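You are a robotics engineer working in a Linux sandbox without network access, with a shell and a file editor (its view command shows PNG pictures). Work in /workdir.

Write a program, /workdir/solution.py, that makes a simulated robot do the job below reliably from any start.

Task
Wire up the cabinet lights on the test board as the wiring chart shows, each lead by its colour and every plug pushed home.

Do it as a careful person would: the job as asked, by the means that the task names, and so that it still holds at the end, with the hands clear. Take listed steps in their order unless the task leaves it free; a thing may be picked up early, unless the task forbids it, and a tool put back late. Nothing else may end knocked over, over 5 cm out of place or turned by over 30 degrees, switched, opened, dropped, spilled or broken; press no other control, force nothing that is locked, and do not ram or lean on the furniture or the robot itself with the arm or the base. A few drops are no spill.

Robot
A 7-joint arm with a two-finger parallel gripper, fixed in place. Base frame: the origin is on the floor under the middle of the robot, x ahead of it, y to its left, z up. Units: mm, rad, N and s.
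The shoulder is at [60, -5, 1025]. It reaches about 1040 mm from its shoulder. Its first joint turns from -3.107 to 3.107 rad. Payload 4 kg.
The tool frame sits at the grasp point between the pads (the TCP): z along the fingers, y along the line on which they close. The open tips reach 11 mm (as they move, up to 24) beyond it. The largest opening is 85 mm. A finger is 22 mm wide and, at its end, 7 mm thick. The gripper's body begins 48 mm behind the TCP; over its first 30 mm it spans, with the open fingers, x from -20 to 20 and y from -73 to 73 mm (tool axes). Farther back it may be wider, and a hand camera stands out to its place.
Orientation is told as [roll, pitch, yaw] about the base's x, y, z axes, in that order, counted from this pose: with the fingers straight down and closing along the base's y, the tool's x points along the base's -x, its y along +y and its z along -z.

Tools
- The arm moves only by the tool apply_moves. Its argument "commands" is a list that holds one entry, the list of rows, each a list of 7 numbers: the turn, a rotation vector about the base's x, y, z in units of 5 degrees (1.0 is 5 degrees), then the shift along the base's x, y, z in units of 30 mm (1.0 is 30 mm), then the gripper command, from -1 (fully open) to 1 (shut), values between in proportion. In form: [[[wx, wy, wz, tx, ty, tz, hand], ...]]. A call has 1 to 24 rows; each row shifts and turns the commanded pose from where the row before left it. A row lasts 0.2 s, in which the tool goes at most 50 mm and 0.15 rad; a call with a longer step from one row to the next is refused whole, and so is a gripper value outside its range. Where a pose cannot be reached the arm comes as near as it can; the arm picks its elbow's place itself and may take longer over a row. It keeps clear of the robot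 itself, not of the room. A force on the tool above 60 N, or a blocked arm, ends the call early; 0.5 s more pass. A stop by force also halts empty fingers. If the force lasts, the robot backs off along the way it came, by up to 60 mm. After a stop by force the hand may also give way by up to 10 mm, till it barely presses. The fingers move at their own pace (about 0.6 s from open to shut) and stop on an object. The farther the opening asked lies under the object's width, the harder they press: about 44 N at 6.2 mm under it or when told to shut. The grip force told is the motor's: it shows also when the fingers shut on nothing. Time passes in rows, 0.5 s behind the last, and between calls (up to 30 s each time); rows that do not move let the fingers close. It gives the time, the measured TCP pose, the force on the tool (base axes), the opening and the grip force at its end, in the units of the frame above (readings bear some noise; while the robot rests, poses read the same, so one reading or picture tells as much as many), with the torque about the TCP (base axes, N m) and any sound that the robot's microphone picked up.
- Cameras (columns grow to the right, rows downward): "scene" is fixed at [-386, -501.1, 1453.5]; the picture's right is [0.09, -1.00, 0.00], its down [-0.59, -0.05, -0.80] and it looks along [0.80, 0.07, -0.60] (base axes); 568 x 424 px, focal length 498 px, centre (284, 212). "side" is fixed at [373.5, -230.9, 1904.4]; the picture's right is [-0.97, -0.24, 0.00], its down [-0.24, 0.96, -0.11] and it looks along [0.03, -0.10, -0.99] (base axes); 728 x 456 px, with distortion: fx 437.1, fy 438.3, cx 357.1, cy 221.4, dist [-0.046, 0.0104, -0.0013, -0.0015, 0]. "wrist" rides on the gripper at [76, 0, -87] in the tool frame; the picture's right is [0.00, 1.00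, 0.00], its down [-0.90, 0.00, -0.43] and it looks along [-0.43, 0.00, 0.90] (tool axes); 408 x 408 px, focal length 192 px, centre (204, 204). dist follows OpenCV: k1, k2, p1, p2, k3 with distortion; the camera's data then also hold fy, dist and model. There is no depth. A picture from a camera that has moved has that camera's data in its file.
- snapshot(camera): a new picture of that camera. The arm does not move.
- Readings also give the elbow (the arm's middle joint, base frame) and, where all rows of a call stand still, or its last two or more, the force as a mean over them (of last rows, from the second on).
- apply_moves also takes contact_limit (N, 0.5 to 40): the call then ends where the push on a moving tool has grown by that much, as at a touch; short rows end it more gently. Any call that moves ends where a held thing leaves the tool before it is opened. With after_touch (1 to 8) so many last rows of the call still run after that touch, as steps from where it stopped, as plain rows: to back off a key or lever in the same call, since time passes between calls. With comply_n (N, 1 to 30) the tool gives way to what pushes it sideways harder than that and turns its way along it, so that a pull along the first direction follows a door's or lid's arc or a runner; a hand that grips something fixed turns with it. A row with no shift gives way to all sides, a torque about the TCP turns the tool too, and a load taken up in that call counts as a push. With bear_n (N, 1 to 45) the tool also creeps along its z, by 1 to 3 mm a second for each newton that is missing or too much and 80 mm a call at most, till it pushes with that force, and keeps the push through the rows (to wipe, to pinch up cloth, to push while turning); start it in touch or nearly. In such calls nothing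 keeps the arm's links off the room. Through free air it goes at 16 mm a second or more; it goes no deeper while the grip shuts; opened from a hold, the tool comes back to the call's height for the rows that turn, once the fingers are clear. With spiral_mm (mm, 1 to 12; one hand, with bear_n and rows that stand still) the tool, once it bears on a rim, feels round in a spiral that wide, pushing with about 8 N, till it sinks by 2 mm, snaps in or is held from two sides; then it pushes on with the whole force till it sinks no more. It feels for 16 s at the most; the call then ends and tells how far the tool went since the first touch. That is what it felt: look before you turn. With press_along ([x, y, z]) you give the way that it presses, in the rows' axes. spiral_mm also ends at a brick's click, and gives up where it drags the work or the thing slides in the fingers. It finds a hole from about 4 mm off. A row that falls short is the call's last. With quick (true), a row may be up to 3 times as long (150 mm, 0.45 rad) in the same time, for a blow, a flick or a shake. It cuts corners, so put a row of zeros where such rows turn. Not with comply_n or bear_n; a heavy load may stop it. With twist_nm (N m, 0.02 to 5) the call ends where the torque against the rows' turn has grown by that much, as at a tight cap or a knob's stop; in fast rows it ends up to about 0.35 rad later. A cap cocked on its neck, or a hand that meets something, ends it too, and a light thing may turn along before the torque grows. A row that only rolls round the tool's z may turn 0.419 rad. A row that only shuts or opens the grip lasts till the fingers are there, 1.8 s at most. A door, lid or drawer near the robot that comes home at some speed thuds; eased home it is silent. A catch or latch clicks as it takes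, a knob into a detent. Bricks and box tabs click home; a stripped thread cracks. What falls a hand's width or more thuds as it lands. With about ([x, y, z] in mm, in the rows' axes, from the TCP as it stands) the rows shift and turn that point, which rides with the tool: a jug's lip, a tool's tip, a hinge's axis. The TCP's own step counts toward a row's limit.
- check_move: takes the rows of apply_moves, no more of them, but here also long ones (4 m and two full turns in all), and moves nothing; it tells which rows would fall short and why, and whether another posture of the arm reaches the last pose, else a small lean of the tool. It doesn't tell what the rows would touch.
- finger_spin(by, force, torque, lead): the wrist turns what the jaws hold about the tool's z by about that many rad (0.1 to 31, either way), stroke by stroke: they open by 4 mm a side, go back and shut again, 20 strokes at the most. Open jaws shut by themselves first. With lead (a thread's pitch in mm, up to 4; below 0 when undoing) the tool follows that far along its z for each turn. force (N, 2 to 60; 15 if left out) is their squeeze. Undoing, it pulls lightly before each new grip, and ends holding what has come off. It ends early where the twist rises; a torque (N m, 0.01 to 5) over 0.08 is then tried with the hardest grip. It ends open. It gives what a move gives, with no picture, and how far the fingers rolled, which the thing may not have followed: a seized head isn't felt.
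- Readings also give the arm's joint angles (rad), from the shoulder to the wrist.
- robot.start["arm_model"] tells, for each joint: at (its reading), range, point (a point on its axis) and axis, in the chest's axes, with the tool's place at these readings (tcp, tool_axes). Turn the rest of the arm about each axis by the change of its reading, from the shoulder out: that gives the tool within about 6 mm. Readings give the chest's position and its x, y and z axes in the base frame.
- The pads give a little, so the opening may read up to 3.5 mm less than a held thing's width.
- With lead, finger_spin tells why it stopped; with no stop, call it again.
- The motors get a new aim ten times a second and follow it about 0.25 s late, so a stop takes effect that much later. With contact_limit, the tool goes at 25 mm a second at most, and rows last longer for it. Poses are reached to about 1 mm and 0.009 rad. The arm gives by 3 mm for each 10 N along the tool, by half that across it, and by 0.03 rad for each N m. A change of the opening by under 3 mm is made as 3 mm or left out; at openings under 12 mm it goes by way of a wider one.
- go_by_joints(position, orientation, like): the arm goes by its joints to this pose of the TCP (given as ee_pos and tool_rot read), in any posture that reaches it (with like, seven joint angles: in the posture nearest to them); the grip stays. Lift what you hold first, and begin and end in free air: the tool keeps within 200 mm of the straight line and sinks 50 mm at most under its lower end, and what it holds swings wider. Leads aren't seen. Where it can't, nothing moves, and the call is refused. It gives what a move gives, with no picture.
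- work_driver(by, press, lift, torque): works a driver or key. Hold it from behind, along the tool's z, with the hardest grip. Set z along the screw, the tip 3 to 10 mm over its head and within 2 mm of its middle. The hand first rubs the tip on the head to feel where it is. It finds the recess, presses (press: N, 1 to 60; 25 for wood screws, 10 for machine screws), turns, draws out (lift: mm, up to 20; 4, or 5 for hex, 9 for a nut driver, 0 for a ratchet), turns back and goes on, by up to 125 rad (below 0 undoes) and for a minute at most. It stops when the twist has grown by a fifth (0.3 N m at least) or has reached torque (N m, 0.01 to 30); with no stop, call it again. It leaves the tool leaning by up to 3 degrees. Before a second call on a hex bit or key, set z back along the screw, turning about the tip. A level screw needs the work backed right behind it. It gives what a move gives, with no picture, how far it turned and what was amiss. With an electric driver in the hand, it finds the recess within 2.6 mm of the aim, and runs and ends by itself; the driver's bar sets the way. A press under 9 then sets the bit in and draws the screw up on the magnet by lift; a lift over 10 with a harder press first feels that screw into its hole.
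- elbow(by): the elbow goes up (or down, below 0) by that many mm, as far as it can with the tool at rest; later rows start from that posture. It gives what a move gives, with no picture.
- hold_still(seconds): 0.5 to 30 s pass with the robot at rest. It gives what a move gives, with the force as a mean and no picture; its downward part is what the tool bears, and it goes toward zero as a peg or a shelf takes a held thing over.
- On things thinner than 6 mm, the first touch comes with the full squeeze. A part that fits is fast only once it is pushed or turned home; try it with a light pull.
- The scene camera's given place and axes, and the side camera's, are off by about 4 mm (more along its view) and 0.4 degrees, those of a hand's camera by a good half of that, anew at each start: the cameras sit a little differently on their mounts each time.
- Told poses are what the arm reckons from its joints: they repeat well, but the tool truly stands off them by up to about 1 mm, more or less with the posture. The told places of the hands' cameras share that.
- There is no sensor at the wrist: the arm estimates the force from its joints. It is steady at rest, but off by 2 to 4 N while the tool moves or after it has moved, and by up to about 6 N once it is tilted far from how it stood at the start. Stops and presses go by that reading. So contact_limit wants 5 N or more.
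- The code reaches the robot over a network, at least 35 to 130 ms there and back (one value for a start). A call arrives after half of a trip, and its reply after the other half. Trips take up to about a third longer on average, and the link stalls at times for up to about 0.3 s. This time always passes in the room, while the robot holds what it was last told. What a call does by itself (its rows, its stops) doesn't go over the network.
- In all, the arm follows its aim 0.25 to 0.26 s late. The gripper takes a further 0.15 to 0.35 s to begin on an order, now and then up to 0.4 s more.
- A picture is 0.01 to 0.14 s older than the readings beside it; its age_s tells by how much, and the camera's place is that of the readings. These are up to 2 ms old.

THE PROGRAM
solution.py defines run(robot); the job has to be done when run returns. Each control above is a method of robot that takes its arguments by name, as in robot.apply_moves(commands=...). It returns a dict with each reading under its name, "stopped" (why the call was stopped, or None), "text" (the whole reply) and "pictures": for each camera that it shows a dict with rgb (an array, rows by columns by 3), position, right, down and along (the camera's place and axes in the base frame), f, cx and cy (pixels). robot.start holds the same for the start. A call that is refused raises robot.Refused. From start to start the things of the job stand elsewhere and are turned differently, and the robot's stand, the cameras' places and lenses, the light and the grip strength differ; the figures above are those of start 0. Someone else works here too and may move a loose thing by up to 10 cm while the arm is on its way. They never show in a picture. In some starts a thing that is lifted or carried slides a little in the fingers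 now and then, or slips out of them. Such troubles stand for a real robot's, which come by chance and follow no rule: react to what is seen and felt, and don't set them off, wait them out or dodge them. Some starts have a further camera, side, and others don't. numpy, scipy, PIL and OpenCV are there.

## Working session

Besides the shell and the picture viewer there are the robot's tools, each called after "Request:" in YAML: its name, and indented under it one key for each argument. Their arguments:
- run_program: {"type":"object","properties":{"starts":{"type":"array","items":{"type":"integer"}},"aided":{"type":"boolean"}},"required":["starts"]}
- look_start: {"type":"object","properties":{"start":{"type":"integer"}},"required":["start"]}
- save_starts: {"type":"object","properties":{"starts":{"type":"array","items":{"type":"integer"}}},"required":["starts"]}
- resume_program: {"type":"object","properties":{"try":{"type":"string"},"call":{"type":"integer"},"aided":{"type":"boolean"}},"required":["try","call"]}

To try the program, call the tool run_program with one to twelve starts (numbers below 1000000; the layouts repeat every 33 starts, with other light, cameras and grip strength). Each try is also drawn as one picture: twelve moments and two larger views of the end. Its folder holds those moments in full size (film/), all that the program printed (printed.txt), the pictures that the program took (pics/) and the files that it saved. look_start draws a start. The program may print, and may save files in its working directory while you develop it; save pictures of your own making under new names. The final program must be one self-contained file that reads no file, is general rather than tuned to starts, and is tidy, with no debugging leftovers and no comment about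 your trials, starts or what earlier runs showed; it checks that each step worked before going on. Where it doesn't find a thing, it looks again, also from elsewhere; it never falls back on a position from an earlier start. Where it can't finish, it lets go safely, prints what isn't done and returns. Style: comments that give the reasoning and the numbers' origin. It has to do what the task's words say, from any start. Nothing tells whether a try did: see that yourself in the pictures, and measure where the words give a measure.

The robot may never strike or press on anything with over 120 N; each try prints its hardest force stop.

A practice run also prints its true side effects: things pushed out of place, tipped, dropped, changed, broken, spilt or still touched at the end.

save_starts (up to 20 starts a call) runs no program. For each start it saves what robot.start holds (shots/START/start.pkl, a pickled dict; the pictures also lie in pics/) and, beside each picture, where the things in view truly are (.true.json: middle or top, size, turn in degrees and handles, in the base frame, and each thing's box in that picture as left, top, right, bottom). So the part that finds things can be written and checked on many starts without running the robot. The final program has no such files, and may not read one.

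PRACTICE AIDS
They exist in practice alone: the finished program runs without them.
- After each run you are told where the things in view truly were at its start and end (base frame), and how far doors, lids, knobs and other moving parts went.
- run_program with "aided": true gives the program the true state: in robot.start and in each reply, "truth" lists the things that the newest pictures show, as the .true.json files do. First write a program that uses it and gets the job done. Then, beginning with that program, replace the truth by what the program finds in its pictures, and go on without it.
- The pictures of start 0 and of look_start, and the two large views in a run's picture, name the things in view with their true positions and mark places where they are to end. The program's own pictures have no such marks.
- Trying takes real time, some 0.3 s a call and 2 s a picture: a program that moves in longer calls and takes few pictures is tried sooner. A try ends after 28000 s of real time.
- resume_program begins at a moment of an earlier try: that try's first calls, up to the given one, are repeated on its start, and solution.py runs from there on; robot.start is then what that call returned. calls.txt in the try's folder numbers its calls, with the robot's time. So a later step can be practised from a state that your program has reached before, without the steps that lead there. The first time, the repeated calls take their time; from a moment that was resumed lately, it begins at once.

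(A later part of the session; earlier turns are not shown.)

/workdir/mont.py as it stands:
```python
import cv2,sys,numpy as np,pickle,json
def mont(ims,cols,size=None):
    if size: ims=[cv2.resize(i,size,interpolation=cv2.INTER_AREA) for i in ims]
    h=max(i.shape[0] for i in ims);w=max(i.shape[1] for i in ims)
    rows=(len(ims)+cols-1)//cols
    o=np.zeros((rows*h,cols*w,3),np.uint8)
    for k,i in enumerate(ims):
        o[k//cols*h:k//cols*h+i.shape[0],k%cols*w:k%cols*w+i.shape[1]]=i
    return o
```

```bash
cd /workdir; python3 -c "
from mont import *
for s in range(33):
    st=pickle.load(open(f'shots/{s}/start.pkl','rb'))
    th={}
    for c in st['pictures']:
        t=json.load(open(f'shots/{s}/pics/000_{c}.true.json'))['things']
        for x in t: th[(x['name'],tuple(x['centre']))]=x
    B=[x for x in th.values() if 'board' in x['name']]
    P=[x for x in th.values() if 'plug' in x['name']]
    if B: B=B[0]
    else:
        a=np.radians(P[0]['yaw']); v=np.array([-np.sin(a),np.cos(a)])
        B=dict(yaw=P[0]['yaw'],centre=list(np.mean([p['centre'][:2] for p in P],0)-72*v)); 
    a=np.radians(B['yaw']); u=np.array([np.cos(a),np.sin(a)]); v=np.array([-u[1],u[0]])
    o=[]
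    for x in P:
            d=np.array(x['centre'][:2])-B['centre'][:2]
            o.append((round(d@u),round(d@v),x['name'][:3],round(x['yaw']-B['yaw'])))
    r=-np.array(B['centre'][:2])+[60,0]
    print(s,B['yaw'],' '.join('%d,%d%s%d'%z for z in sorted(o)), 'shoulder',round(r@u),round(r@v), set(x['name'] for x in th.values() if 'plug' not in x['name'] and 'lead' not in x['name']), st['joint angles'])
"
```

```text
0 -130.0 -443,71bla0 -387,71bla0 -353,71red0 -297,71red0 297,72yel0 353,72yel0 387,73blu0 443,73blu0 shoulder -100 -581 {'light test board'} [0.079, 0.222, 0.639, 1.501, -0.133, 1.463, -2.58]
1 -139.0 -443,70bla0 -387,70bla0 -352,70red0 -297,70red0 297,73yel0 353,74yel0 387,74blu0 443,74blu0 shoulder -13 -571 set() [-1.574, 0.147, 0.026, 1.569, -0.003, 1.426, -1.539]
2 -129.0 -442,73bla0 -387,73bla0 -353,72red0 -297,72red0 298,71yel0 354,72yel0 387,72blu0 443,71blu0 shoulder -82 -491 {'light test board', 'wiring chart'} [0.141, 0.494, 0.705, 1.389, -0.319, 1.374, -2.574]
3 -42.0 -442,74bla0 -386,73bla0 -352,73red0 -296,74red0 298,70yel0 353,69yel0 387,70blu0 443,70blu0 shoulder 27 -480 {'light test board'} [0.824, 0.269, -0.031, 1.529, 0.007, 1.346, 2.286]
4 -139.0 -444,70bla0 -388,71bla0 -354,70red0 -298,71red0 297,73yel0 353,74yel0 386,74blu0 443,73blu0 shoulder 22 -512 {'light test board'} [-1.339, 0.398, 0.019, 1.527, -0.009, 1.218, -1.78]
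5 -92.0 -443,72bla0 -387,72bla0 -353,72red0 -297,72red0 297,72yel0 353,72yel0 387,73blu0 443,72blu0 shoulder 29 -416 {'light test board', 'wiring chart'} [-0.476, 0.407, -1.121, 1.595, 0.372, 1.375, 2.454]
6 -85.0 -443,74bla0 -387,74bla0 -353,74red0 -297,74red0 297,70yel0 353,70yel0 387,70blu0 443,70blu0 shoulder -215 -463 set() [-0.866, 0.286, 0.37, 1.372, -0.101, 1.503, -1.913]
7 -135.0 -443,71bla0 -387,71bla0 -353,71red0 -297,72red0 297,72yel0 353,73yel0 387,73blu0 443,73blu0 shoulder 47 -566 {'light test board'} [-1.318, 0.347, 0.028, 1.543, -0.01, 1.25, -1.796]
8 -139.0 -444,70bla0 -387,70bla0 -354,70red0 -298,71red0 296,72yel0 352,73yel0 387,73blu0 443,73blu0 shoulder -92 -581 {'light test board'} [-1.004, 0.279, 0.002, 1.484, 0.0, 1.379, -2.136]
9 -90.0 -442,73bla0 -386,73bla0 -352,73red0 -296,73red0 298,71yel0 354,71yel0 388,71blu0 444,70blu0 shoulder -25 -429 {'light test board', 'wiring chart'} [-0.211, 0.487, -0.822, 1.487, 0.36, 1.323, 2.501]
10 -138.0 -443,70bla0 -387,70bla0 -353,71red0 -297,71red0 297,73yel0 353,74yel0 386,73blu0 443,73blu0 shoulder -27 -422 {'light test board'} [-1.204, 0.279, 0.024, 1.534, -0.007, 1.328, -1.911]
11 -137.0 -444,68bla0 -388,69bla0 -354,69red0 -297,70red0 296,74yel0 352,75yel0 386,75blu0 442,76blu0 shoulder -45 -578 {'light test board'} [-1.154, 0.291, 0.058, 1.4, -0.016, 1.449, -1.93]
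12 -48.0 -443,72bla0 -387,72bla0 -353,71red0 -297,72red0 297,70yel0 353,71yel0 387,70blu0 443,71blu0 shoulder 137 -472 {'light test board', 'wiring chart'} [1.066, 0.291, -0.087, 1.407, 0.024, 1.445, 1.988]
13 -90.0 -443,71bla0 -387,71bla0 -353,71red0 -297,71red0 297,72yel0 353,72yel0 387,72blu0 443,72blu0 shoulder 5 -475 {'light test board', 'wiring chart'} [-0.099, 0.496, 0.623, 1.395, -0.29, 1.342, -2.41]
14 -127.0 -443,74bla0 -387,74bla0 -353,74red0 -298,74red0 298,70yel0 353,70yel0 387,70blu0 443,70blu0 shoulder -147 -561 set() [2.124, -0.723, 1.375, 1.641, 0.707, 1.646, 2.393]
15 -136.0 -443,71bla0 -387,72bla0 -354,71red0 -297,71red0 297,73yel0 353,73yel0 387,72blu0 443,73blu0 shoulder -69 -565 set() [-1.648, 0.398, 0.028, 1.466, -0.012, 1.278, -1.464]
16 -140.0 -442,75bla0 -387,74bla0 -353,74red0 -296,73red0 297,69yel0 353,69yel0 387,69blu0 444,69blu0 shoulder -45 -556 {'light test board'} [-1.445, 0.349, 0.148, 1.401, -0.052, 1.396, -1.546]
17 -139.0 -443,70bla0 -387,70bla0 -353,71red0 -297,71red0 297,73yel0 353,74yel0 387,73blu0 443,74blu0 shoulder 20 -551 set() [-1.56, 0.367, 0.002, 1.463, 0.0, 1.312, -1.58]
18 -131.0 -443,69bla0 -388,70bla0 -354,70red0 -297,70red0 296,72yel0 352,73yel0 387,74blu0 442,73blu0 shoulder -117 -605 {'light test board'} [-1.372, 0.407, 0.061, 1.4, -0.026, 1.337, -1.709]
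19 -133.0 -443,69bla0 -387,69bla0 -353,70red0 -298,70red0 297,73yel0 353,73yel0 387,74blu0 443,74blu0 shoulder -55 -567 {'light test board'} [-1.03, 0.312, 0.384, 1.382, -0.117, 1.47, -1.731]
20 -133.0 -443,69bla0 -387,70bla0 -353,71red0 -297,71red0 297,73yel0 353,73yel0 387,74blu0 443,75blu0 shoulder -66 -489 set() [2.098, -0.759, 1.363, 1.518, 0.756, 1.751, 2.501]
21 -141.0 -442,74bla0 -387,74bla0 -353,73red0 -296,73red0 298,70yel0 354,70yel0 387,70blu0 443,69blu0 shoulder 3 -470 {'light test board'} [-1.597, 0.38, 0.03, 1.475, -0.01, 1.288, -1.515]
22 -140.0 -444,68bla0 -387,69bla0 -354,70red0 -298,70red0 297,74yel0 352,74yel0 386,74blu0 442,74blu0 shoulder -104 -532 {'light test board'} [-1.44, 0.337, 0.014, 1.412, -0.005, 1.396, -1.689]
23 -91.0 -443,71bla0 -387,71bla0 -353,72red0 -297,72red0 297,72yel0 353,73yel0 387,73blu0 443,73blu0 shoulder -163 -409 {'light test board'} [-0.571, 0.438, -1.124, 1.578, 0.4, 1.381, 2.546]
24 -134.0 -444,72bla0 -388,72bla0 -353,72red0 -297,72red0 297,71yel0 353,71yel0 387,72blu0 443,71blu0 shoulder -132 -494 {'light test board'} [0.037, 0.496, 0.703, 1.37, -0.318, 1.389, -2.478]
25 -139.0 -443,75bla0 -387,74bla0 -353,74red0 -297,74red0 296,70yel0 353,69yel0 387,69blu0 442,69blu0 shoulder -91 -520 {'light test board', 'wiring chart'} [-1.108, 0.293, 0.005, 1.461, -0.002, 1.389, -2.026]
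26 -135.0 -443,73bla0 -387,73bla0 -353,73red0 -297,72red0 297,72yel0 353,71yel0 387,71blu0 443,72blu0 shoulder -23 -579 set() [-0.604, 0.539, -1.107, 1.368, 0.476, 1.517, 2.674]
27 -139.0 -442,73bla0 -387,73bla0 -353,72red0 -297,73red0 297,72yel0 354,72yel0 388,71blu0 444,71blu0 shoulder 60 -493 {'light test board'} [0.321, 0.454, 0.654, 1.424, -0.276, 1.356, -2.8]
28 -136.0 -443,68bla0 -387,68bla0 -353,69red0 -298,69red0 296,74yel0 353,75yel0 387,75blu0 443,76blu0 shoulder -107 -542 {'light test board'} [-1.134, 0.295, -0.007, 1.464, 0.002, 1.382, -2.014]
29 -134.0 -443,68bla0 -387,69bla0 -353,68red0 -297,70red0 297,75yel0 353,75yel0 387,75blu0 443,76blu0 shoulder -110 -606 set() [-1.819, 0.183, 0.016, 1.539, -0.002, 1.421, -1.306]
30 -138.0 -443,70bla0 -387,70bla0 -353,71red0 -298,70red0 296,74yel0 353,74yel0 387,74blu0 442,74blu0 shoulder 43 -434 {'light test board', 'wiring chart'} [-0.19, 0.48, 0.599, 1.319, -0.267, 1.421, -2.365]
31 -128.0 -443,75bla0 -387,75bla0 -353,75red0 -297,74red0 297,70yel0 353,69yel0 388,69blu0 443,70blu0 shoulder -98 -613 {'light test board'} [-0.876, 0.318, 0.019, 1.47, -0.005, 1.354, -2.246]
32 -135.0 -443,72bla0 -386,72bla0 -352,72red0 -297,72red0 298,71yel0 354,72yel0 387,72blu0 443,71blu0 shoulder -40 -577 {'light test board'} [-0.852, 0.255, 0.052, 1.405, -0.014, 1.484, -2.236]
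```

Request:
look_start:
  start: 13

```text
clock: 0.0
ee_pos: [493.8, -226.5, 1010.7]
tool_rot: [0.0, 0.0, 0.0]
contact_force: [0.0, 0.0, 0.0]
ft_torque: [0.0, 0.0, 0.0]
gripper_width: 85.2
finger_force: 0.0
joint angles: [-0.099, 0.496, 0.623, 1.395, -0.29, 1.342, -2.41]
elbow: [262.1, -27.1, 1393.0]
chest position: [-0.1, 0.1, 1024.9]
chest axes: [[1.0, 0.0, 0.0], [0.0, 1.0, 0.0], [0.0, 0.0, 1.0]]
pictures: runs/003_start13/pics/000_scene.png, runs/003_start13/pics/000_wrist.png, runs/003_start13/pics/000_side.png
```

View /workdir/runs/003_start13/pics/000_scene.png

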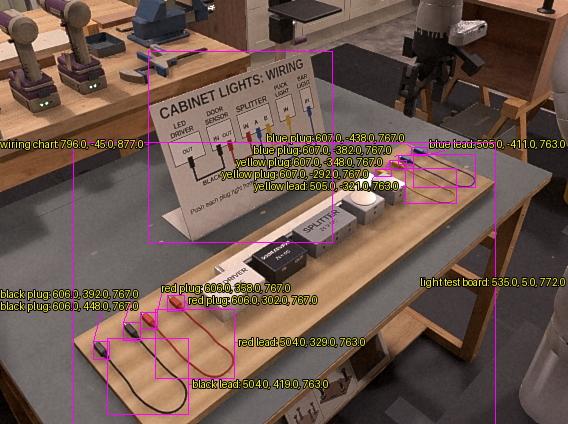

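```bash
cd /workdir; python3 -c "
from mont import *
for s in (2,5,13,12,30,9,25):
    for c in ('scene','wrist','side'):
        t=json.load(open(f'shots/{s}/pics/000_{c}.true.json'))['things']
        for x in t:
            if 'chart' in x['name'] or 'board' in x['name']: print(s,c,x)
im=cv2.imread('shots/13/pics/000_scene.png')
cv2.imwrite('v/a.png',cv2.resize(im[40:400,60:500],None,fx=3.5,fy=3.5,interpolation=cv2.INTER_CUBIC))
cv2.imwrite('v/b.png',mont([cv2.imread(f'shots/{s}/pics/000_wrist.png') for s in (2,5,13,12,30,9,25,3,4,8,10,11)],4))
"
```

```text
2 scene {'name': 'light test board', 'centre': [390.0, -373.0, 772.0], 'size': [930.0, 256.0, 64.0], 'yaw': -129.0, 'tilt': 0, 'foot_top_z': [740.0, 804.0], 'box': [134, 97, 534, 424]}
2 scene {'name': 'wiring chart', 'centre': [626.0, -503.0, 877.0], 'size': [420.0, 114.0, 275.0], 'yaw': -133.0, 'tilt': 0, 'foot_top_z': [740.0, 1015.0], 'box': [304, 7, 488, 227]}
2 wrist {'name': 'light test board', 'centre': [390.0, -373.0, 772.0], 'size': [930.0, 256.0, 64.0], 'yaw': -129.0, 'tilt': 0, 'foot_top_z': [740.0, 804.0], 'box': [0, 0, 313, 268]}
2 wrist {'name': 'wiring chart', 'centre': [626.0, -503.0, 877.0], 'size': [420.0, 114.0, 275.0], 'yaw': -133.0, 'tilt': 0, 'foot_top_z': [740.0, 1015.0], 'box': [0, 158, 117, 408]}
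2 side {'name': 'light test board', 'centre': [390.0, -373.0, 772.0], 'size': [930.0, 256.0, 64.0], 'yaw': -129.0, 'tilt': 0, 'foot_top_z': [740.0, 804.0], 'box': [138, 161, 519, 380]}
2 side {'name': 'wiring chart', 'centre': [626.0, -503.0, 877.0], 'size': [420.0, 114.0, 275.0], 'yaw': -133.0, 'tilt': 0, 'foot_top_z': [740.0, 1015.0], 'box': [184, 320, 402, 464]}
5 scene {'name': 'light test board', 'centre': [477.0, 14.0, 772.0], 'size': [930.0, 256.0, 64.0], 'yaw': -92.0, 'tilt': 0, 'foot_top_z': [740.0, 804.0], 'box': [169, 111, 353, 398]}
5 scene {'name': 'wiring chart', 'centre': [781.0, 80.0, 877.0], 'size': [420.0, 114.0, 275.0], 'yaw': -106.0, 'tilt': 0, 'foot_top_z': [740.0, 1015.0], 'box': [77, 160, 174, 362]}
5 wrist {'name': 'light test board', 'centre': [477.0, 14.0, 772.0], 'size': [930.0, 256.0, 64.0], 'yaw': -92.0, 'tilt': 0, 'foot_top_z': [740.0, 804.0], 'box': [0, 102, 408, 237]}
5 wrist {'name': 'wiring chart', 'centre': [781.0, 80.0, 877.0], 'size': [420.0, 114.0, 275.0], 'yaw': -106.0, 'tilt': 0, 'foot_top_z': [740.0, 1015.0], 'box': [36, 254, 280, 408]}
5 side {'name': 'light test board', 'centre': [477.0, 14.0, 772.0], 'size': [930.0, 256.0, 64.0], 'yaw': -92.0, 'tilt': 0, 'foot_top_z': [740.0, 804.0], 'box': [152, 73, 499, 349]}
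5 side {'name': 'wiring chart', 'centre': [781.0, 80.0, 877.0], 'size': [420.0, 114.0, 275.0], 'yaw': -106.0, 'tilt': 0, 'foot_top_z': [740.0, 1015.0], 'box': [134, 36, 332, 173]}
13 scene {'name': 'light test board', 'centre': [535.0, 5.0, 772.0], 'size': [930.0, 256.0, 64.0], 'yaw': -90.0, 'tilt': 0, 'foot_top_z': [740.0, 804.0], 'box': [73, 142, 495, 424]}
13 scene {'name': 'wiring chart', 'centre': [796.0, -45.0, 877.0], 'size': [420.0, 114.0, 275.0], 'yaw': -92.0, 'tilt': 0, 'foot_top_z': [740.0, 1015.0], 'box': [148, 51, 332, 242]}
13 wrist {'name': 'light test board', 'centre': [535.0, 5.0, 772.0], 'size': [930.0, 256.0, 64.0], 'yaw': -90.0, 'tilt': 0, 'foot_top_z': [740.0, 804.0], 'box': [55, 105, 408, 241]}
13 wrist {'name': 'wiring chart', 'centre': [796.0, -45.0, 877.0], 'size': [420.0, 114.0, 275.0], 'yaw': -92.0, 'tilt': 0, 'foot_top_z': [740.0, 1015.0], 'box': [189, 259, 402, 408]}
13 side {'name': 'light test board', 'centre': [535.0, 5.0, 772.0], 'size': [930.0, 256.0, 64.0], 'yaw': -90.0, 'tilt': 0, 'foot_top_z': [740.0, 804.0], 'box': [200, 144, 585, 399]}
13 side {'name': 'wiring chart', 'centre': [796.0, -45.0, 877.0], 'size': [420.0, 114.0, 275.0], 'yaw': -92.0, 'tilt': 0, 'foot_top_z': [740.0, 1015.0], 'box': [335, 316, 557, 464]}
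12 scene {'name': 'light test board', 'centre': [319.0, 418.0, 772.0], 'size': [930.0, 256.0, 64.0], 'yaw': -48.0, 'tilt': 0, 'foot_top_z': [740.0, 804.0], 'box': [124, 133, 509, 424]}
12 scene {'name': 'wiring chart', 'centre': [585.0, 546.0, 877.0], 'size': [420.0, 114.0, 275.0], 'yaw': -57.0, 'tilt': 0, 'foot_top_z': [740.0, 1015.0], 'box': [328, 60, 518, 278]}
12 wrist {'name': 'light test board', 'centre': [319.0, 418.0, 772.0], 'size': [930.0, 256.0, 64.0], 'yaw': -48.0, 'tilt': 0, 'foot_top_z': [740.0, 804.0], 'box': [55, 0, 408, 308]}
12 wrist {'name': 'wiring chart', 'centre': [585.0, 546.0, 877.0], 'size': [420.0, 114.0, 275.0], 'yaw': -57.0, 'tilt': 0, 'foot_top_z': [740.0, 1015.0], 'box': [187, 222, 408, 392]}
12 side {'name': 'light test board', 'centre': [319.0, 418.0, 772.0], 'size': [930.0, 256.0, 64.0], 'yaw': -48.0, 'tilt': 0, 'foot_top_z': [740.0, 804.0], 'box': [158, 124, 528, 413]}
12 side {'name': 'wiring chart', 'centre': [585.0, 546.0, 877.0], 'size': [420.0, 114.0, 275.0], 'yaw': -57.0, 'tilt': 0, 'foot_top_z': [740.0, 1015.0], 'box': [121, 268, 328, 454]}
30 scene {'name': 'light test board', 'centre': [382.0, -294.0, 772.0], 'size': [930.0, 256.0, 64.0], 'yaw': -138.0, 'tilt': 0, 'foot_top_z': [740.0, 804.0], 'box': [146, 124, 384, 424]}
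30 scene {'name': 'wiring chart', 'centre': [666.0, -454.0, 877.0], 'size': [420.0, 114.0, 275.0], 'yaw': -143.0, 'tilt': 0, 'foot_top_z': [740.0, 1015.0], 'box': [50, 87, 227, 298]}
30 wrist {'name': 'light test board', 'centre': [382.0, -294.0, 772.0], 'size': [930.0, 256.0, 64.0], 'yaw': -138.0, 'tilt': 0, 'foot_top_z': [740.0, 804.0], 'box': [0, 0, 366, 284]}
30 wrist {'name': 'wiring chart', 'centre': [666.0, -454.0, 877.0], 'size': [420.0, 114.0, 275.0], 'yaw': -143.0, 'tilt': 0, 'foot_top_z': [740.0, 1015.0], 'box': [0, 147, 193, 408]}
30 side {'name': 'light test board', 'centre': [382.0, -294.0, 772.0], 'size': [930.0, 256.0, 64.0], 'yaw': -138.0, 'tilt': 0, 'foot_top_z': [740.0, 804.0], 'box': [298, 70, 490, 374]}
30 side {'name': 'wiring chart', 'centre': [666.0, -454.0, 877.0], 'size': [420.0, 114.0, 275.0], 'yaw': -143.0, 'tilt': 0, 'foot_top_z': [740.0, 1015.0], 'box': [430, 43, 543, 220]}
9 scene {'name': 'light test board', 'centre': [489.0, -25.0, 772.0], 'size': [930.0, 256.0, 64.0], 'yaw': -90.0, 'tilt': 0, 'foot_top_z': [740.0, 804.0], 'box': [180, 74, 456, 371]}
9 scene {'name': 'wiring chart', 'centre': [776.0, -21.0, 877.0], 'size': [420.0, 114.0, 275.0], 'yaw': -83.0, 'tilt': 0, 'foot_top_z': [740.0, 1015.0], 'box': [318, 28, 479, 212]}
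9 wrist {'name': 'light test board', 'centre': [489.0, -25.0, 772.0], 'size': [930.0, 256.0, 64.0], 'yaw': -90.0, 'tilt': 0, 'foot_top_z': [740.0, 804.0], 'box': [0, 74, 403, 222]}
9 wrist {'name': 'wiring chart', 'centre': [776.0, -21.0, 877.0], 'size': [420.0, 114.0, 275.0], 'yaw': -83.0, 'tilt': 0, 'foot_top_z': [740.0, 1015.0], 'box': [28, 246, 231, 408]}
9 side {'name': 'light test board', 'centre': [489.0, -25.0, 772.0], 'size': [930.0, 256.0, 64.0], 'yaw': -90.0, 'tilt': 0, 'foot_top_z': [740.0, 804.0], 'box': [284, 95, 393, 405]}
9 side {'name': 'wiring chart', 'centre': [776.0, -21.0, 877.0], 'size': [420.0, 114.0, 275.0], 'yaw': -83.0, 'tilt': 0, 'foot_top_z': [740.0, 1015.0], 'box': [210, 143, 268, 308]}
25 scene {'name': 'light test board', 'centre': [332.0, -452.0, 772.0], 'size': [930.0, 256.0, 64.0], 'yaw': -139.0, 'tilt': 0, 'foot_top_z': [740.0, 804.0], 'box': [170, 152, 417, 357]}
25 scene {'name': 'wiring chart', 'centre': [545.0, -642.0, 877.0], 'size': [420.0, 114.0, 275.0], 'yaw': -136.0, 'tilt': 0, 'foot_top_z': [740.0, 1015.0], 'box': [284, 101, 401, 236]}
25 wrist {'name': 'light test board', 'centre': [332.0, -452.0, 772.0], 'size': [930.0, 256.0, 64.0], 'yaw': -139.0, 'tilt': 0, 'foot_top_z': [740.0, 804.0], 'box': [0, 0, 287, 321]}
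25 wrist {'name': 'wiring chart', 'centre': [545.0, -642.0, 877.0], 'size': [420.0, 114.0, 275.0], 'yaw': -136.0, 'tilt': 0, 'foot_top_z': [740.0, 1015.0], 'box': [0, 197, 180, 408]}
25 side {'name': 'light test board', 'centre': [332.0, -452.0, 772.0], 'size': [930.0, 256.0, 64.0], 'yaw': -139.0, 'tilt': 0, 'foot_top_z': [740.0, 804.0], 'box': [196, 156, 554, 415]}
25 side {'name': 'wiring chart', 'centre': [545.0, -642.0, 877.0], 'size': [420.0, 114.0, 275.0], 'yaw': -136.0, 'tilt': 0, 'foot_top_z': [740.0, 1015.0], 'box': [366, 303, 575, 457]}
```

View /workdir/v/a.png

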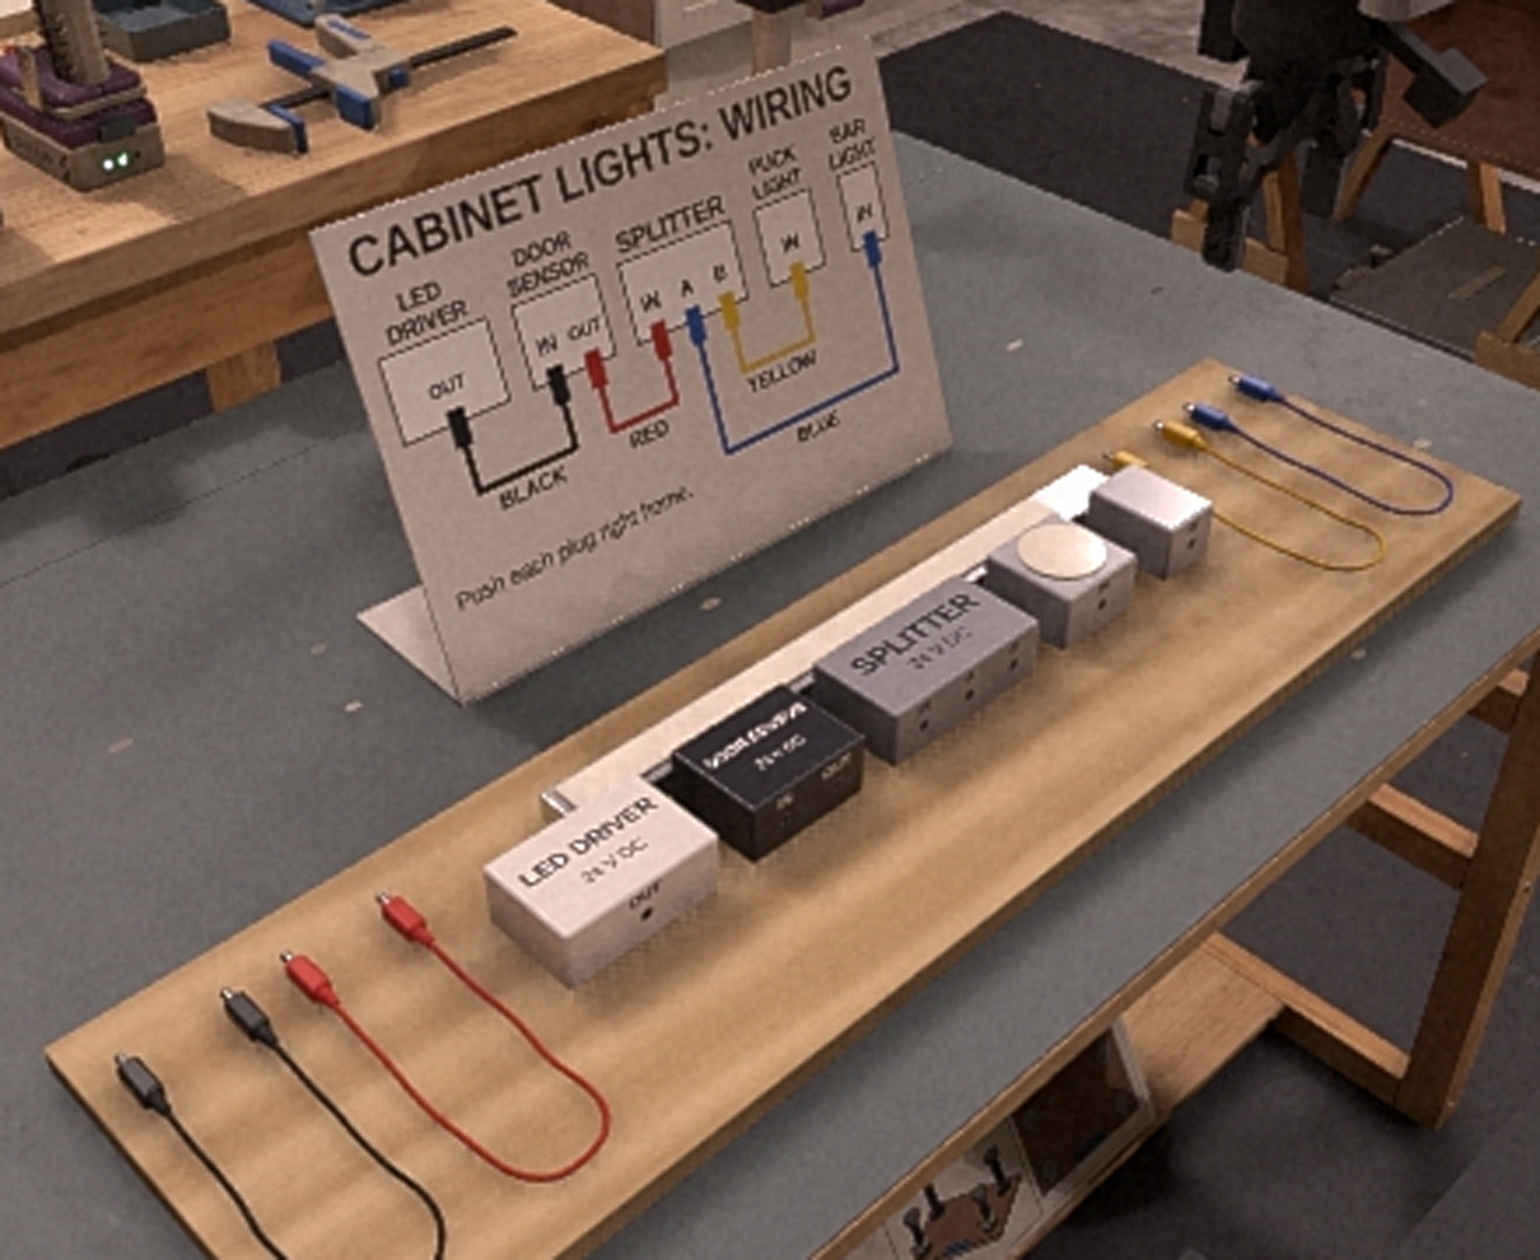

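View /workdir/v/b.png

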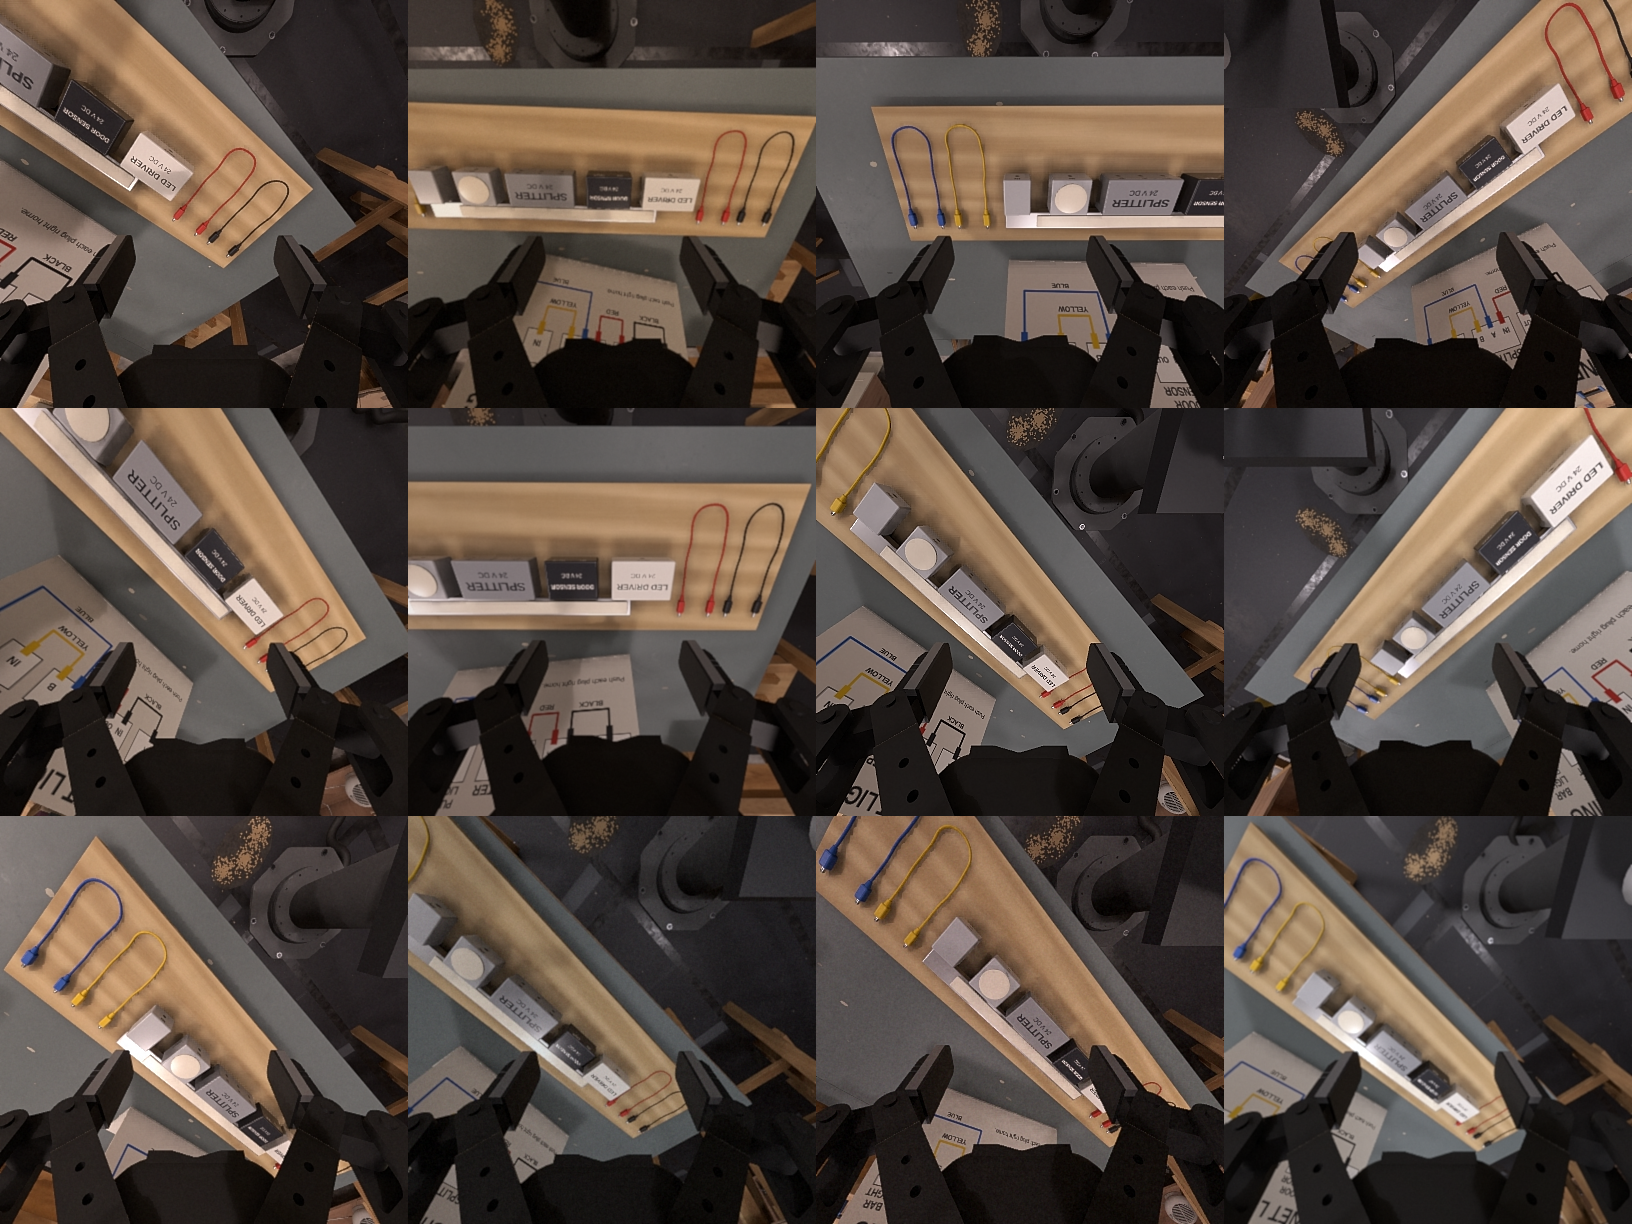

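```bash
cd /workdir; cat > base.py <<'E'
import math, time, pickle
import numpy as np, cv2
from scipy.spatial.transform import Rotation as Rot
R0=np.diag([-1.,1.,-1.])
def tool_R(rpy): return Rot.from_euler('xyz',rpy).as_matrix()@R0
def tool_rpy(R): return Rot.from_matrix(R@R0).as_euler('xyz')
def Rz(a): return Rot.from_rotvec([0,0,a]).as_matrix()
def Ry(a): return Rot.from_rotvec([0,a,0]).as_matrix()
def Rx(a): return Rot.from_rotvec([a,0,0]).as_matrix()
class Arm:
    def __init__(s,robot):
        s.r=robot; s.last=robot.start; s.grip=-1.; s.log=[]
    @property
    def p(s): return np.array(s.last['ee_pos'],float)
    @property
    def R(s): return tool_R(s.last['tool_rot'])
    def rows(s,p,R,step=40,turn=0.12,p0=None,Rs=None):
        p0=s.p if p0 is None else p0; Rs=s.R if Rs is None else Rs
        d=np.asarray(p,float)-p0; w=Rot.from_matrix(R@Rs.T).as_rotvec()
        n=max(1,math.ceil(np.linalg.norm(d)/step),math.ceil(np.linalg.norm(w)/turn))
        return [list(w/n/math.radians(5))+list(d/n/30)+[s.grip] for _ in range(n)]
    def do(s,rows,**k):
        for i in range(0,len(rows),24):
            t=time.time()
            s.last=s.r.apply_moves(commands=[[[float(x) for x in r] for r in rows[i:i+24]]],**k)
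            s.show(time.time()-t)
        return s.last
    def show(s,t=0):
        l=s.last
        print('t',l['clock'],'p',l['ee_pos'],l['tool_rot'],'F',l['contact_force'],'w',l['gripper_width'],l['finger_force'],'q',l['joint angles'],'stop',l['stopped'],list(l.get('pictures',{})),'%.1fs'%t)
    def go(s,p,R=None,**k):
        R=s.R if R is None else R
        st={a:k.pop(a) for a in ('step','turn') if a in k}
        return s.do(s.rows(p,R,**st),**k)
    def snap(s,name,cam='wrist'):
        r=s.r.snapshot(camera=cam)
        pic=dict(r['pictures'][cam]); pic['ee_pos']=s.last['ee_pos']; pic['tool_rot']=s.last['tool_rot']; pic['truth']=r.get('truth'); pic['w']=s.last['gripper_width']
        pickle.dump(pic,open(name+'.pkl','wb'))
        return pic
E
cat > ex.py <<'E'
def run(robot):
    A=Arm(robot)
    print(robot.start.get('truth'))
    C=np.array([535.,5,761]); yaw=math.radians(-90)
    u=np.array([math.cos(yaw),math.sin(yaw),0]); v=np.array([-u[1],u[0],0]); z=np.array([0,0,1.])
    B=lambda a,b,c: C+a*u+b*v+c*z
    R=Rz(yaw+math.pi/2)@R0
    A.go(B(325,72,110),R); print(A.last['text']); print(A.last.keys()); A.snap('a0')
    A.go(B(353,72,40),R); A.snap('a1')
    A.go(B(353,72,110),R)
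    for i,x in enumerate([230,150,50,-30,-120,-220]):
        A.go(B(x,-20,90),R); A.snap('b%d'%i)
        A.go(B(x,-20,40),R); A.snap('c%d'%i)
    print(robot.check_move(commands=[A.rows(B(-443,72,110),R)])['text'])
E
cat base.py ex.py > solution.py
```

```text
(no output)
```

Request:
run_program:
  starts: [13]
  aided: true

```text
start 13: the program ran to its end; ended at 20 s after 30 calls; force stops 0; side effects: lights rig is still touched; picture: runs/004_start13/film.png
truly, at the start (base frame, mm): black lead middle [504.0, 419.0, 763.0]; black plug middle [606.0, 448.0, 767.0], turned -90.0 degrees; black plug middle [606.0, 392.0, 767.0], turned -90.0 degrees; red lead middle [504.0, 329.0, 763.0]; red plug middle [606.0, 358.0, 767.0], turned -90.0 degrees; red plug middle [606.0, 302.0, 767.0], turned -90.0 degrees; blue lead middle [505.0, -411.0, 763.0]; blue plug middle [607.0, -382.0, 767.0], turned -90.0 degrees; blue plug middle [607.0, -438.0, 767.0], turned -90.0 degrees; yellow lead middle [505.0, -321.0, 763.0]; yellow plug middle [607.0, -292.0, 767.0], turned -90.0 degrees; yellow plug middle [607.0, -348.0, 767.0], turned -90.0 degrees; light test board middle [535.0, 5.0, 772.0], turned -90.0 degrees; wiring chart middle [796.0, -45.0, 877.0], turned -92.0 degrees
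truly, at the end (base frame, mm): black lead middle [504.0, 422.0, 763.0]; black plug middle [606.0, 449.0, 767.0], turned -90.0 degrees; black plug middle [606.0, 394.0, 767.0], turned -90.0 degrees; red lead middle [504.0, 332.0, 763.0]; red plug middle [606.0, 359.0, 767.0], turned -91.0 degrees; red plug middle [606.0, 303.0, 767.0], turned -90.0 degrees; blue lead middle [504.0, -405.0, 763.0]; blue plug middle [606.0, -380.0, 767.0], turned -92.0 degrees; blue plug middle [606.0, -436.0, 767.0], turned -91.0 degrees; yellow lead middle [504.0, -316.0, 763.0]; yellow plug middle [606.0, -290.0, 767.0], turned -91.0 degrees; yellow plug middle [606.0, -346.0, 767.0], turned -91.0 degrees; light test board middle [534.0, 8.0, 772.0], turned -90.0 degrees; wiring chart middle [796.0, -45.0, 877.0], turned -92.0 degrees
_torque', 'gripper_width', 'finger_force', 'joint angles', 'elbow', "joints allow a turn about the tool's z of", 'chest position', 'chest axes', 'truth', 'pictures'])
t 3.1 p [607.7, -347.1, 801.8] [0.0, -0.002, 0.002] F [0.3, -0.2, -0.1] w 85.2 0.1 q [-0.363, 1.066, 0.524, 0.974, -0.489, 1.208, -2.32] stop None [] 1.4s
t 4.3 p [605.7, -348.0, 870.2] [-0.002, 0.0, 0.0] F [0.5, 0.1, -0.5] w 85.2 0.1 q [-0.367, 0.99, 0.545, 0.906, -0.461, 1.344, -2.342] stop None [] 1.5s
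t 5.9 p [515.9, -224.6, 851.7] [-0.002, -0.002, 0.0] F [0.8, 1.0, -1.2] w 85.2 0.0 q [-0.117, 0.714, 0.565, 1.585, -0.44, 0.97, -2.316] stop None [] 2.0s
t 7.0 p [514.9, -225.9, 805.5] [0.012, 0.002, 0.002] F [-2.9, 1.1, 10.3] w 85.6 0.4 q [-0.152, 0.789, 0.525, 1.613, -0.492, 0.883, -2.267] stop None [] 1.5s
t 8.4 p [513.9, -145.1, 846.3] [-0.01, 0.004, -0.005] F [0.0, 1.6, -0.7] w 85.2 0.0 q [0.058, 0.667, 0.567, 1.705, -0.424, 0.895, -2.464] stop None [] 3.1s
t 9.5 p [515.3, -144.1, 800.2] [0.004, -0.002, -0.004] F [0.0, 0.2, -0.1] w 85.2 0.1 q [0.017, 0.742, 0.517, 1.738, -0.492, 0.792, -2.407] stop None [] 1.3s
t 10.9 p [515.6, -45.8, 852.0] [-0.003, 0.0, 0.004] F [0.6, 0.0, -0.6] w 85.2 0.0 q [0.29, 0.627, 0.592, 1.768, -0.433, 0.878, -2.642] stop None [] 2.8s
t 12.1 p [516.0, -40.7, 808.9] [0.021, -0.005, 0.01] F [-2.1, 6.0, 18.5] w 86.8 2.4 q [0.241, 0.695, 0.527, 1.808, -0.511, 0.777, -2.569] stop None [] 1.8s
t 13.4 p [514.4, 30.6, 842.7] [-0.023, 0.004, -0.007] F [0.1, -0.1, -0.2] w 85.2 0.1 q [0.485, 0.648, 0.618, 1.782, -0.447, 0.862, -2.813] stop None [] 3.4s
t 14.6 p [515.5, 33.6, 811.6] [0.0, -0.005, -0.007] F [-5.3, -0.5, 23.3] w 85.6 1.3 q [0.429, 0.691, 0.545, 1.812, -0.494, 0.773, -2.775] stop None [] 1.7s
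t 15.9 p [514.3, 126.6, 840.5] [-0.002, 0.002, 0.0] F [0.2, 0.0, 0.4] w 85.2 0.0 q [0.735, 0.712, 0.738, 1.731, -0.578, 0.93, -2.902] stop None [] 2.4s
t 17.1 p [514.5, 123.3, 810.7] [0.002, -0.002, 0.0] F [-5.8, -3.3, 21.0] w 86.0 1.4 q [0.705, 0.756, 0.7, 1.763, -0.627, 0.859, -2.855] stop None [] 2.1s
t 18.6 p [515.6, 226.8, 840.8] [0.002, 0.005, 0.005] F [0.8, 0.1, 0.3] w 85.2 0.0 q [0.979, 0.841, 0.918, 1.595, -0.737, 1.087, -2.998] stop None [] 2.2s
t 19.6 p [515.9, 224.8, 811.7] [0.001, -0.007, -0.002] F [-3.3, -1.5, 21.5] w 86.0 1.1 q [0.969, 0.88, 0.887, 1.632, -0.78, 1.012, -2.971] stop None [] 1.5s
would fall short: row 4, 5, 6, 7 (row 4: joint 7 at its end (1 is at the shoulder); short by 9.0 mm and 0.0 rad; another posture of the arm reaches the last pose)
```

```bash
cd /workdir; ls -R runs/004_start13 | head -80; head -c 2500 runs/004_start13/printed.txt | tail -c 1200; grep -A16 '^clock' runs/004_start13/printed.txt; cat runs/004_start13/calls.txt | head; python3 -c "
from mont import *
import glob
ims=[]
for n in ['a0','a1','b0','b1','b2','b3','b4','b5','c1']:
    p=pickle.load(open(glob.glob('runs/004_start13/**/'+n+'.pkl',recursive=True)[0],'rb')); ims.append(cv2.resize(p['rgb'][...,::-1],None,fx=1.5,fy=1.5,interpolation=cv2.INTER_CUBIC))
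cv2.imwrite('v/a.png',mont(ims,3))"
```

```text
runs/004_start13:
a0.pkl
a1.pkl
b0.pkl
b1.pkl
b2.pkl
b3.pkl
b4.pkl
b5.pkl
c0.pkl
c1.pkl
c2.pkl
c3.pkl
c4.pkl
c5.pkl
calls.txt
film
film.png
pics
printed.txt
solution.py

runs/004_start13/film:
00_0s.png
01_0s.png
02_6s.png
03_6s.png
04_6s.png
05_11s.png
06_11s.png
07_16s.png
08_16s.png
09_16s.png
10_20s.png
11_20s.png

runs/004_start13/pics:
000_scene.json
000_scene.png
000_side.json
000_side.png
000_wrist.json
000_wrist.png
002_wrist.json
002_wrist.png
004_wrist.json
004_wrist.png
008_wrist.json
008_wrist.png
010_wrist.json
010_wrist.png
012_wrist.json
012_wrist.png
014_wrist.json
014_wrist.png
017_wrist.json
017_wrist.png
019_wrist.json
019_wrist.png
021_wrist.json
021_wrist.png
023_wrist.json
023_wrist.png
026_wrist.json
026_wrist.png
028_wrist.json
028_wrist.png
030_wrist.json
030_wrist.png
032_wrist.json
032_wrist.png
: [12.0, 12.0, 46.0], 'yaw': -90.0, 'tilt': 90, 'foot_top_z': [761.0, 773.0]}, {'name': 'yellow lead', 'centre': [505.0, -321.0, 763.0], 'corners': [[586.0, -292.0, 767.0], [443.0, -303.0, 763.0], [443.0, -343.0, 763.0], [586.0, -348.0, 767.0]], 'top_z': 767.0}, {'name': 'yellow plug', 'centre': [607.0, -292.0, 767.0], 'size': [12.0, 12.0, 46.0], 'yaw': -90.0, 'tilt': 90, 'foot_top_z': [761.0, 773.0]}, {'name': 'yellow plug', 'centre': [607.0, -348.0, 767.0], 'size': [12.0, 12.0, 46.0], 'yaw': -90.0, 'tilt': 90, 'foot_top_z': [761.0, 773.0]}, {'name': 'light test board', 'centre': [535.0, 5.0, 772.0], 'size': [930.0, 256.0, 64.0], 'yaw': -90.0, 'tilt': 0, 'foot_top_z': [740.0, 804.0]}, {'name': 'wiring chart', 'centre': [796.0, -45.0, 877.0], 'size': [420.0, 114.0, 275.0], 'yaw': -92.0, 'tilt': 0, 'foot_top_z': [740.0, 1015.0]}]
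t 2.0 p [607.1, -320.6, 870.6] [0.0, 0.0, 0.0] F [0.6, 0.5, 0.3] w 85.2 0.1 q [-0.314, 0.956, 0.546, 0.981, -0.456, 1.309, -2.365] stop None [] 2.6s
clock: 2.0
ee_pos: [607.1, -320.6, 870.6]
tool_rot: [0.0, 0.0, 0.0]
contact_force: [0.6, 0.5, 0.3]
ft_torque: [-0.07, 0.12, -0.02]
gripper_width: 85.2
finger_force: 0.1
joint angles: [-0.314, 0.956, 0.546, 0.98clock: 2.0
ee_pos: [607.1, -320.6, 870.6]
tool_rot: [0.0, 0.0, 0.0]
contact_force: [0.6, 0.5, 0.3]
ft_torque: [-0.07, 0.12, -0.02]
gripper_width: 85.2
finger_force: 0.1
joint angles: [-0.314, 0.956, 0.546, 0.981, -0.456, 1.309, -2.365]
elbow: [387.0, -113.1, 1264.0]
joints allow a turn about the tool's z of: [0.873, -6.109]
chest position: [-0.1, 0.1, 1024.9]
chest axes: [[1.0, 0.0, 0.0], [0.0, 1.0, 0.0], [0.0, 0.0, 1.0]]
dict_keys(['stopped', 'text', 'clock', 'ee_pos', 'tool_rot', 'contact_force', 'ft_torque', 'gripper_width', 'finger_force', 'joint angles', 'elbow', "joints allow a turn about the tool's z of", 'chest position', 'chest axes', 'truth', 'pictures'])
t 3.1 p [607.7, -347.1, 801.8] [0.0, -0.002, 0.002] F [0.3, -0.2, -0.1] w 85.2 0.1 q [-0.363, 1.066, 0.524, 0.974, -0.489, 1.208, -2.32] stop None [] 1.4s
t 4.3 p [605.7, -348.0, 870.2] [-0.002, 0.0, 0.0] F [0.5, 0.1, -0.5] w 85.2 0.1 q [-0.367, 0.99, 0.545, 0.906, -0.461, 1.344, -2.342] stop None [] 1.5s
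t 5.9 p [515.9, -224.6, 851.7] [-0.002, -0.002, 0.0] F [0.8, 1.0, -1.2] w 85.2 0.0 q [-0.117, 0.714, 0.565, 1.585, -0.44, 0.97, -2.316] stop None [] 2.0s
t 7.0 p [514.9, -225.9, 805.5] [0.012, 0.002, 0.002] F [-2.9, 1.1, 10.3] w 85.6 0.4 q [-0.152, 0.789, 0.525, 1.613, -0.492, 0.883, -2.267] stop None [] 1.5s
1 2.0 s apply_moves
2 2.1 s snapshot
3 3.1 s apply_moves
4 3.2 s snapshot
5 4.3 s apply_moves
6 5.9 s apply_moves
7 6.0 s snapshot
8 7.0 s apply_moves
9 7.2 s snapshot
10 8.4 s apply_moves
```

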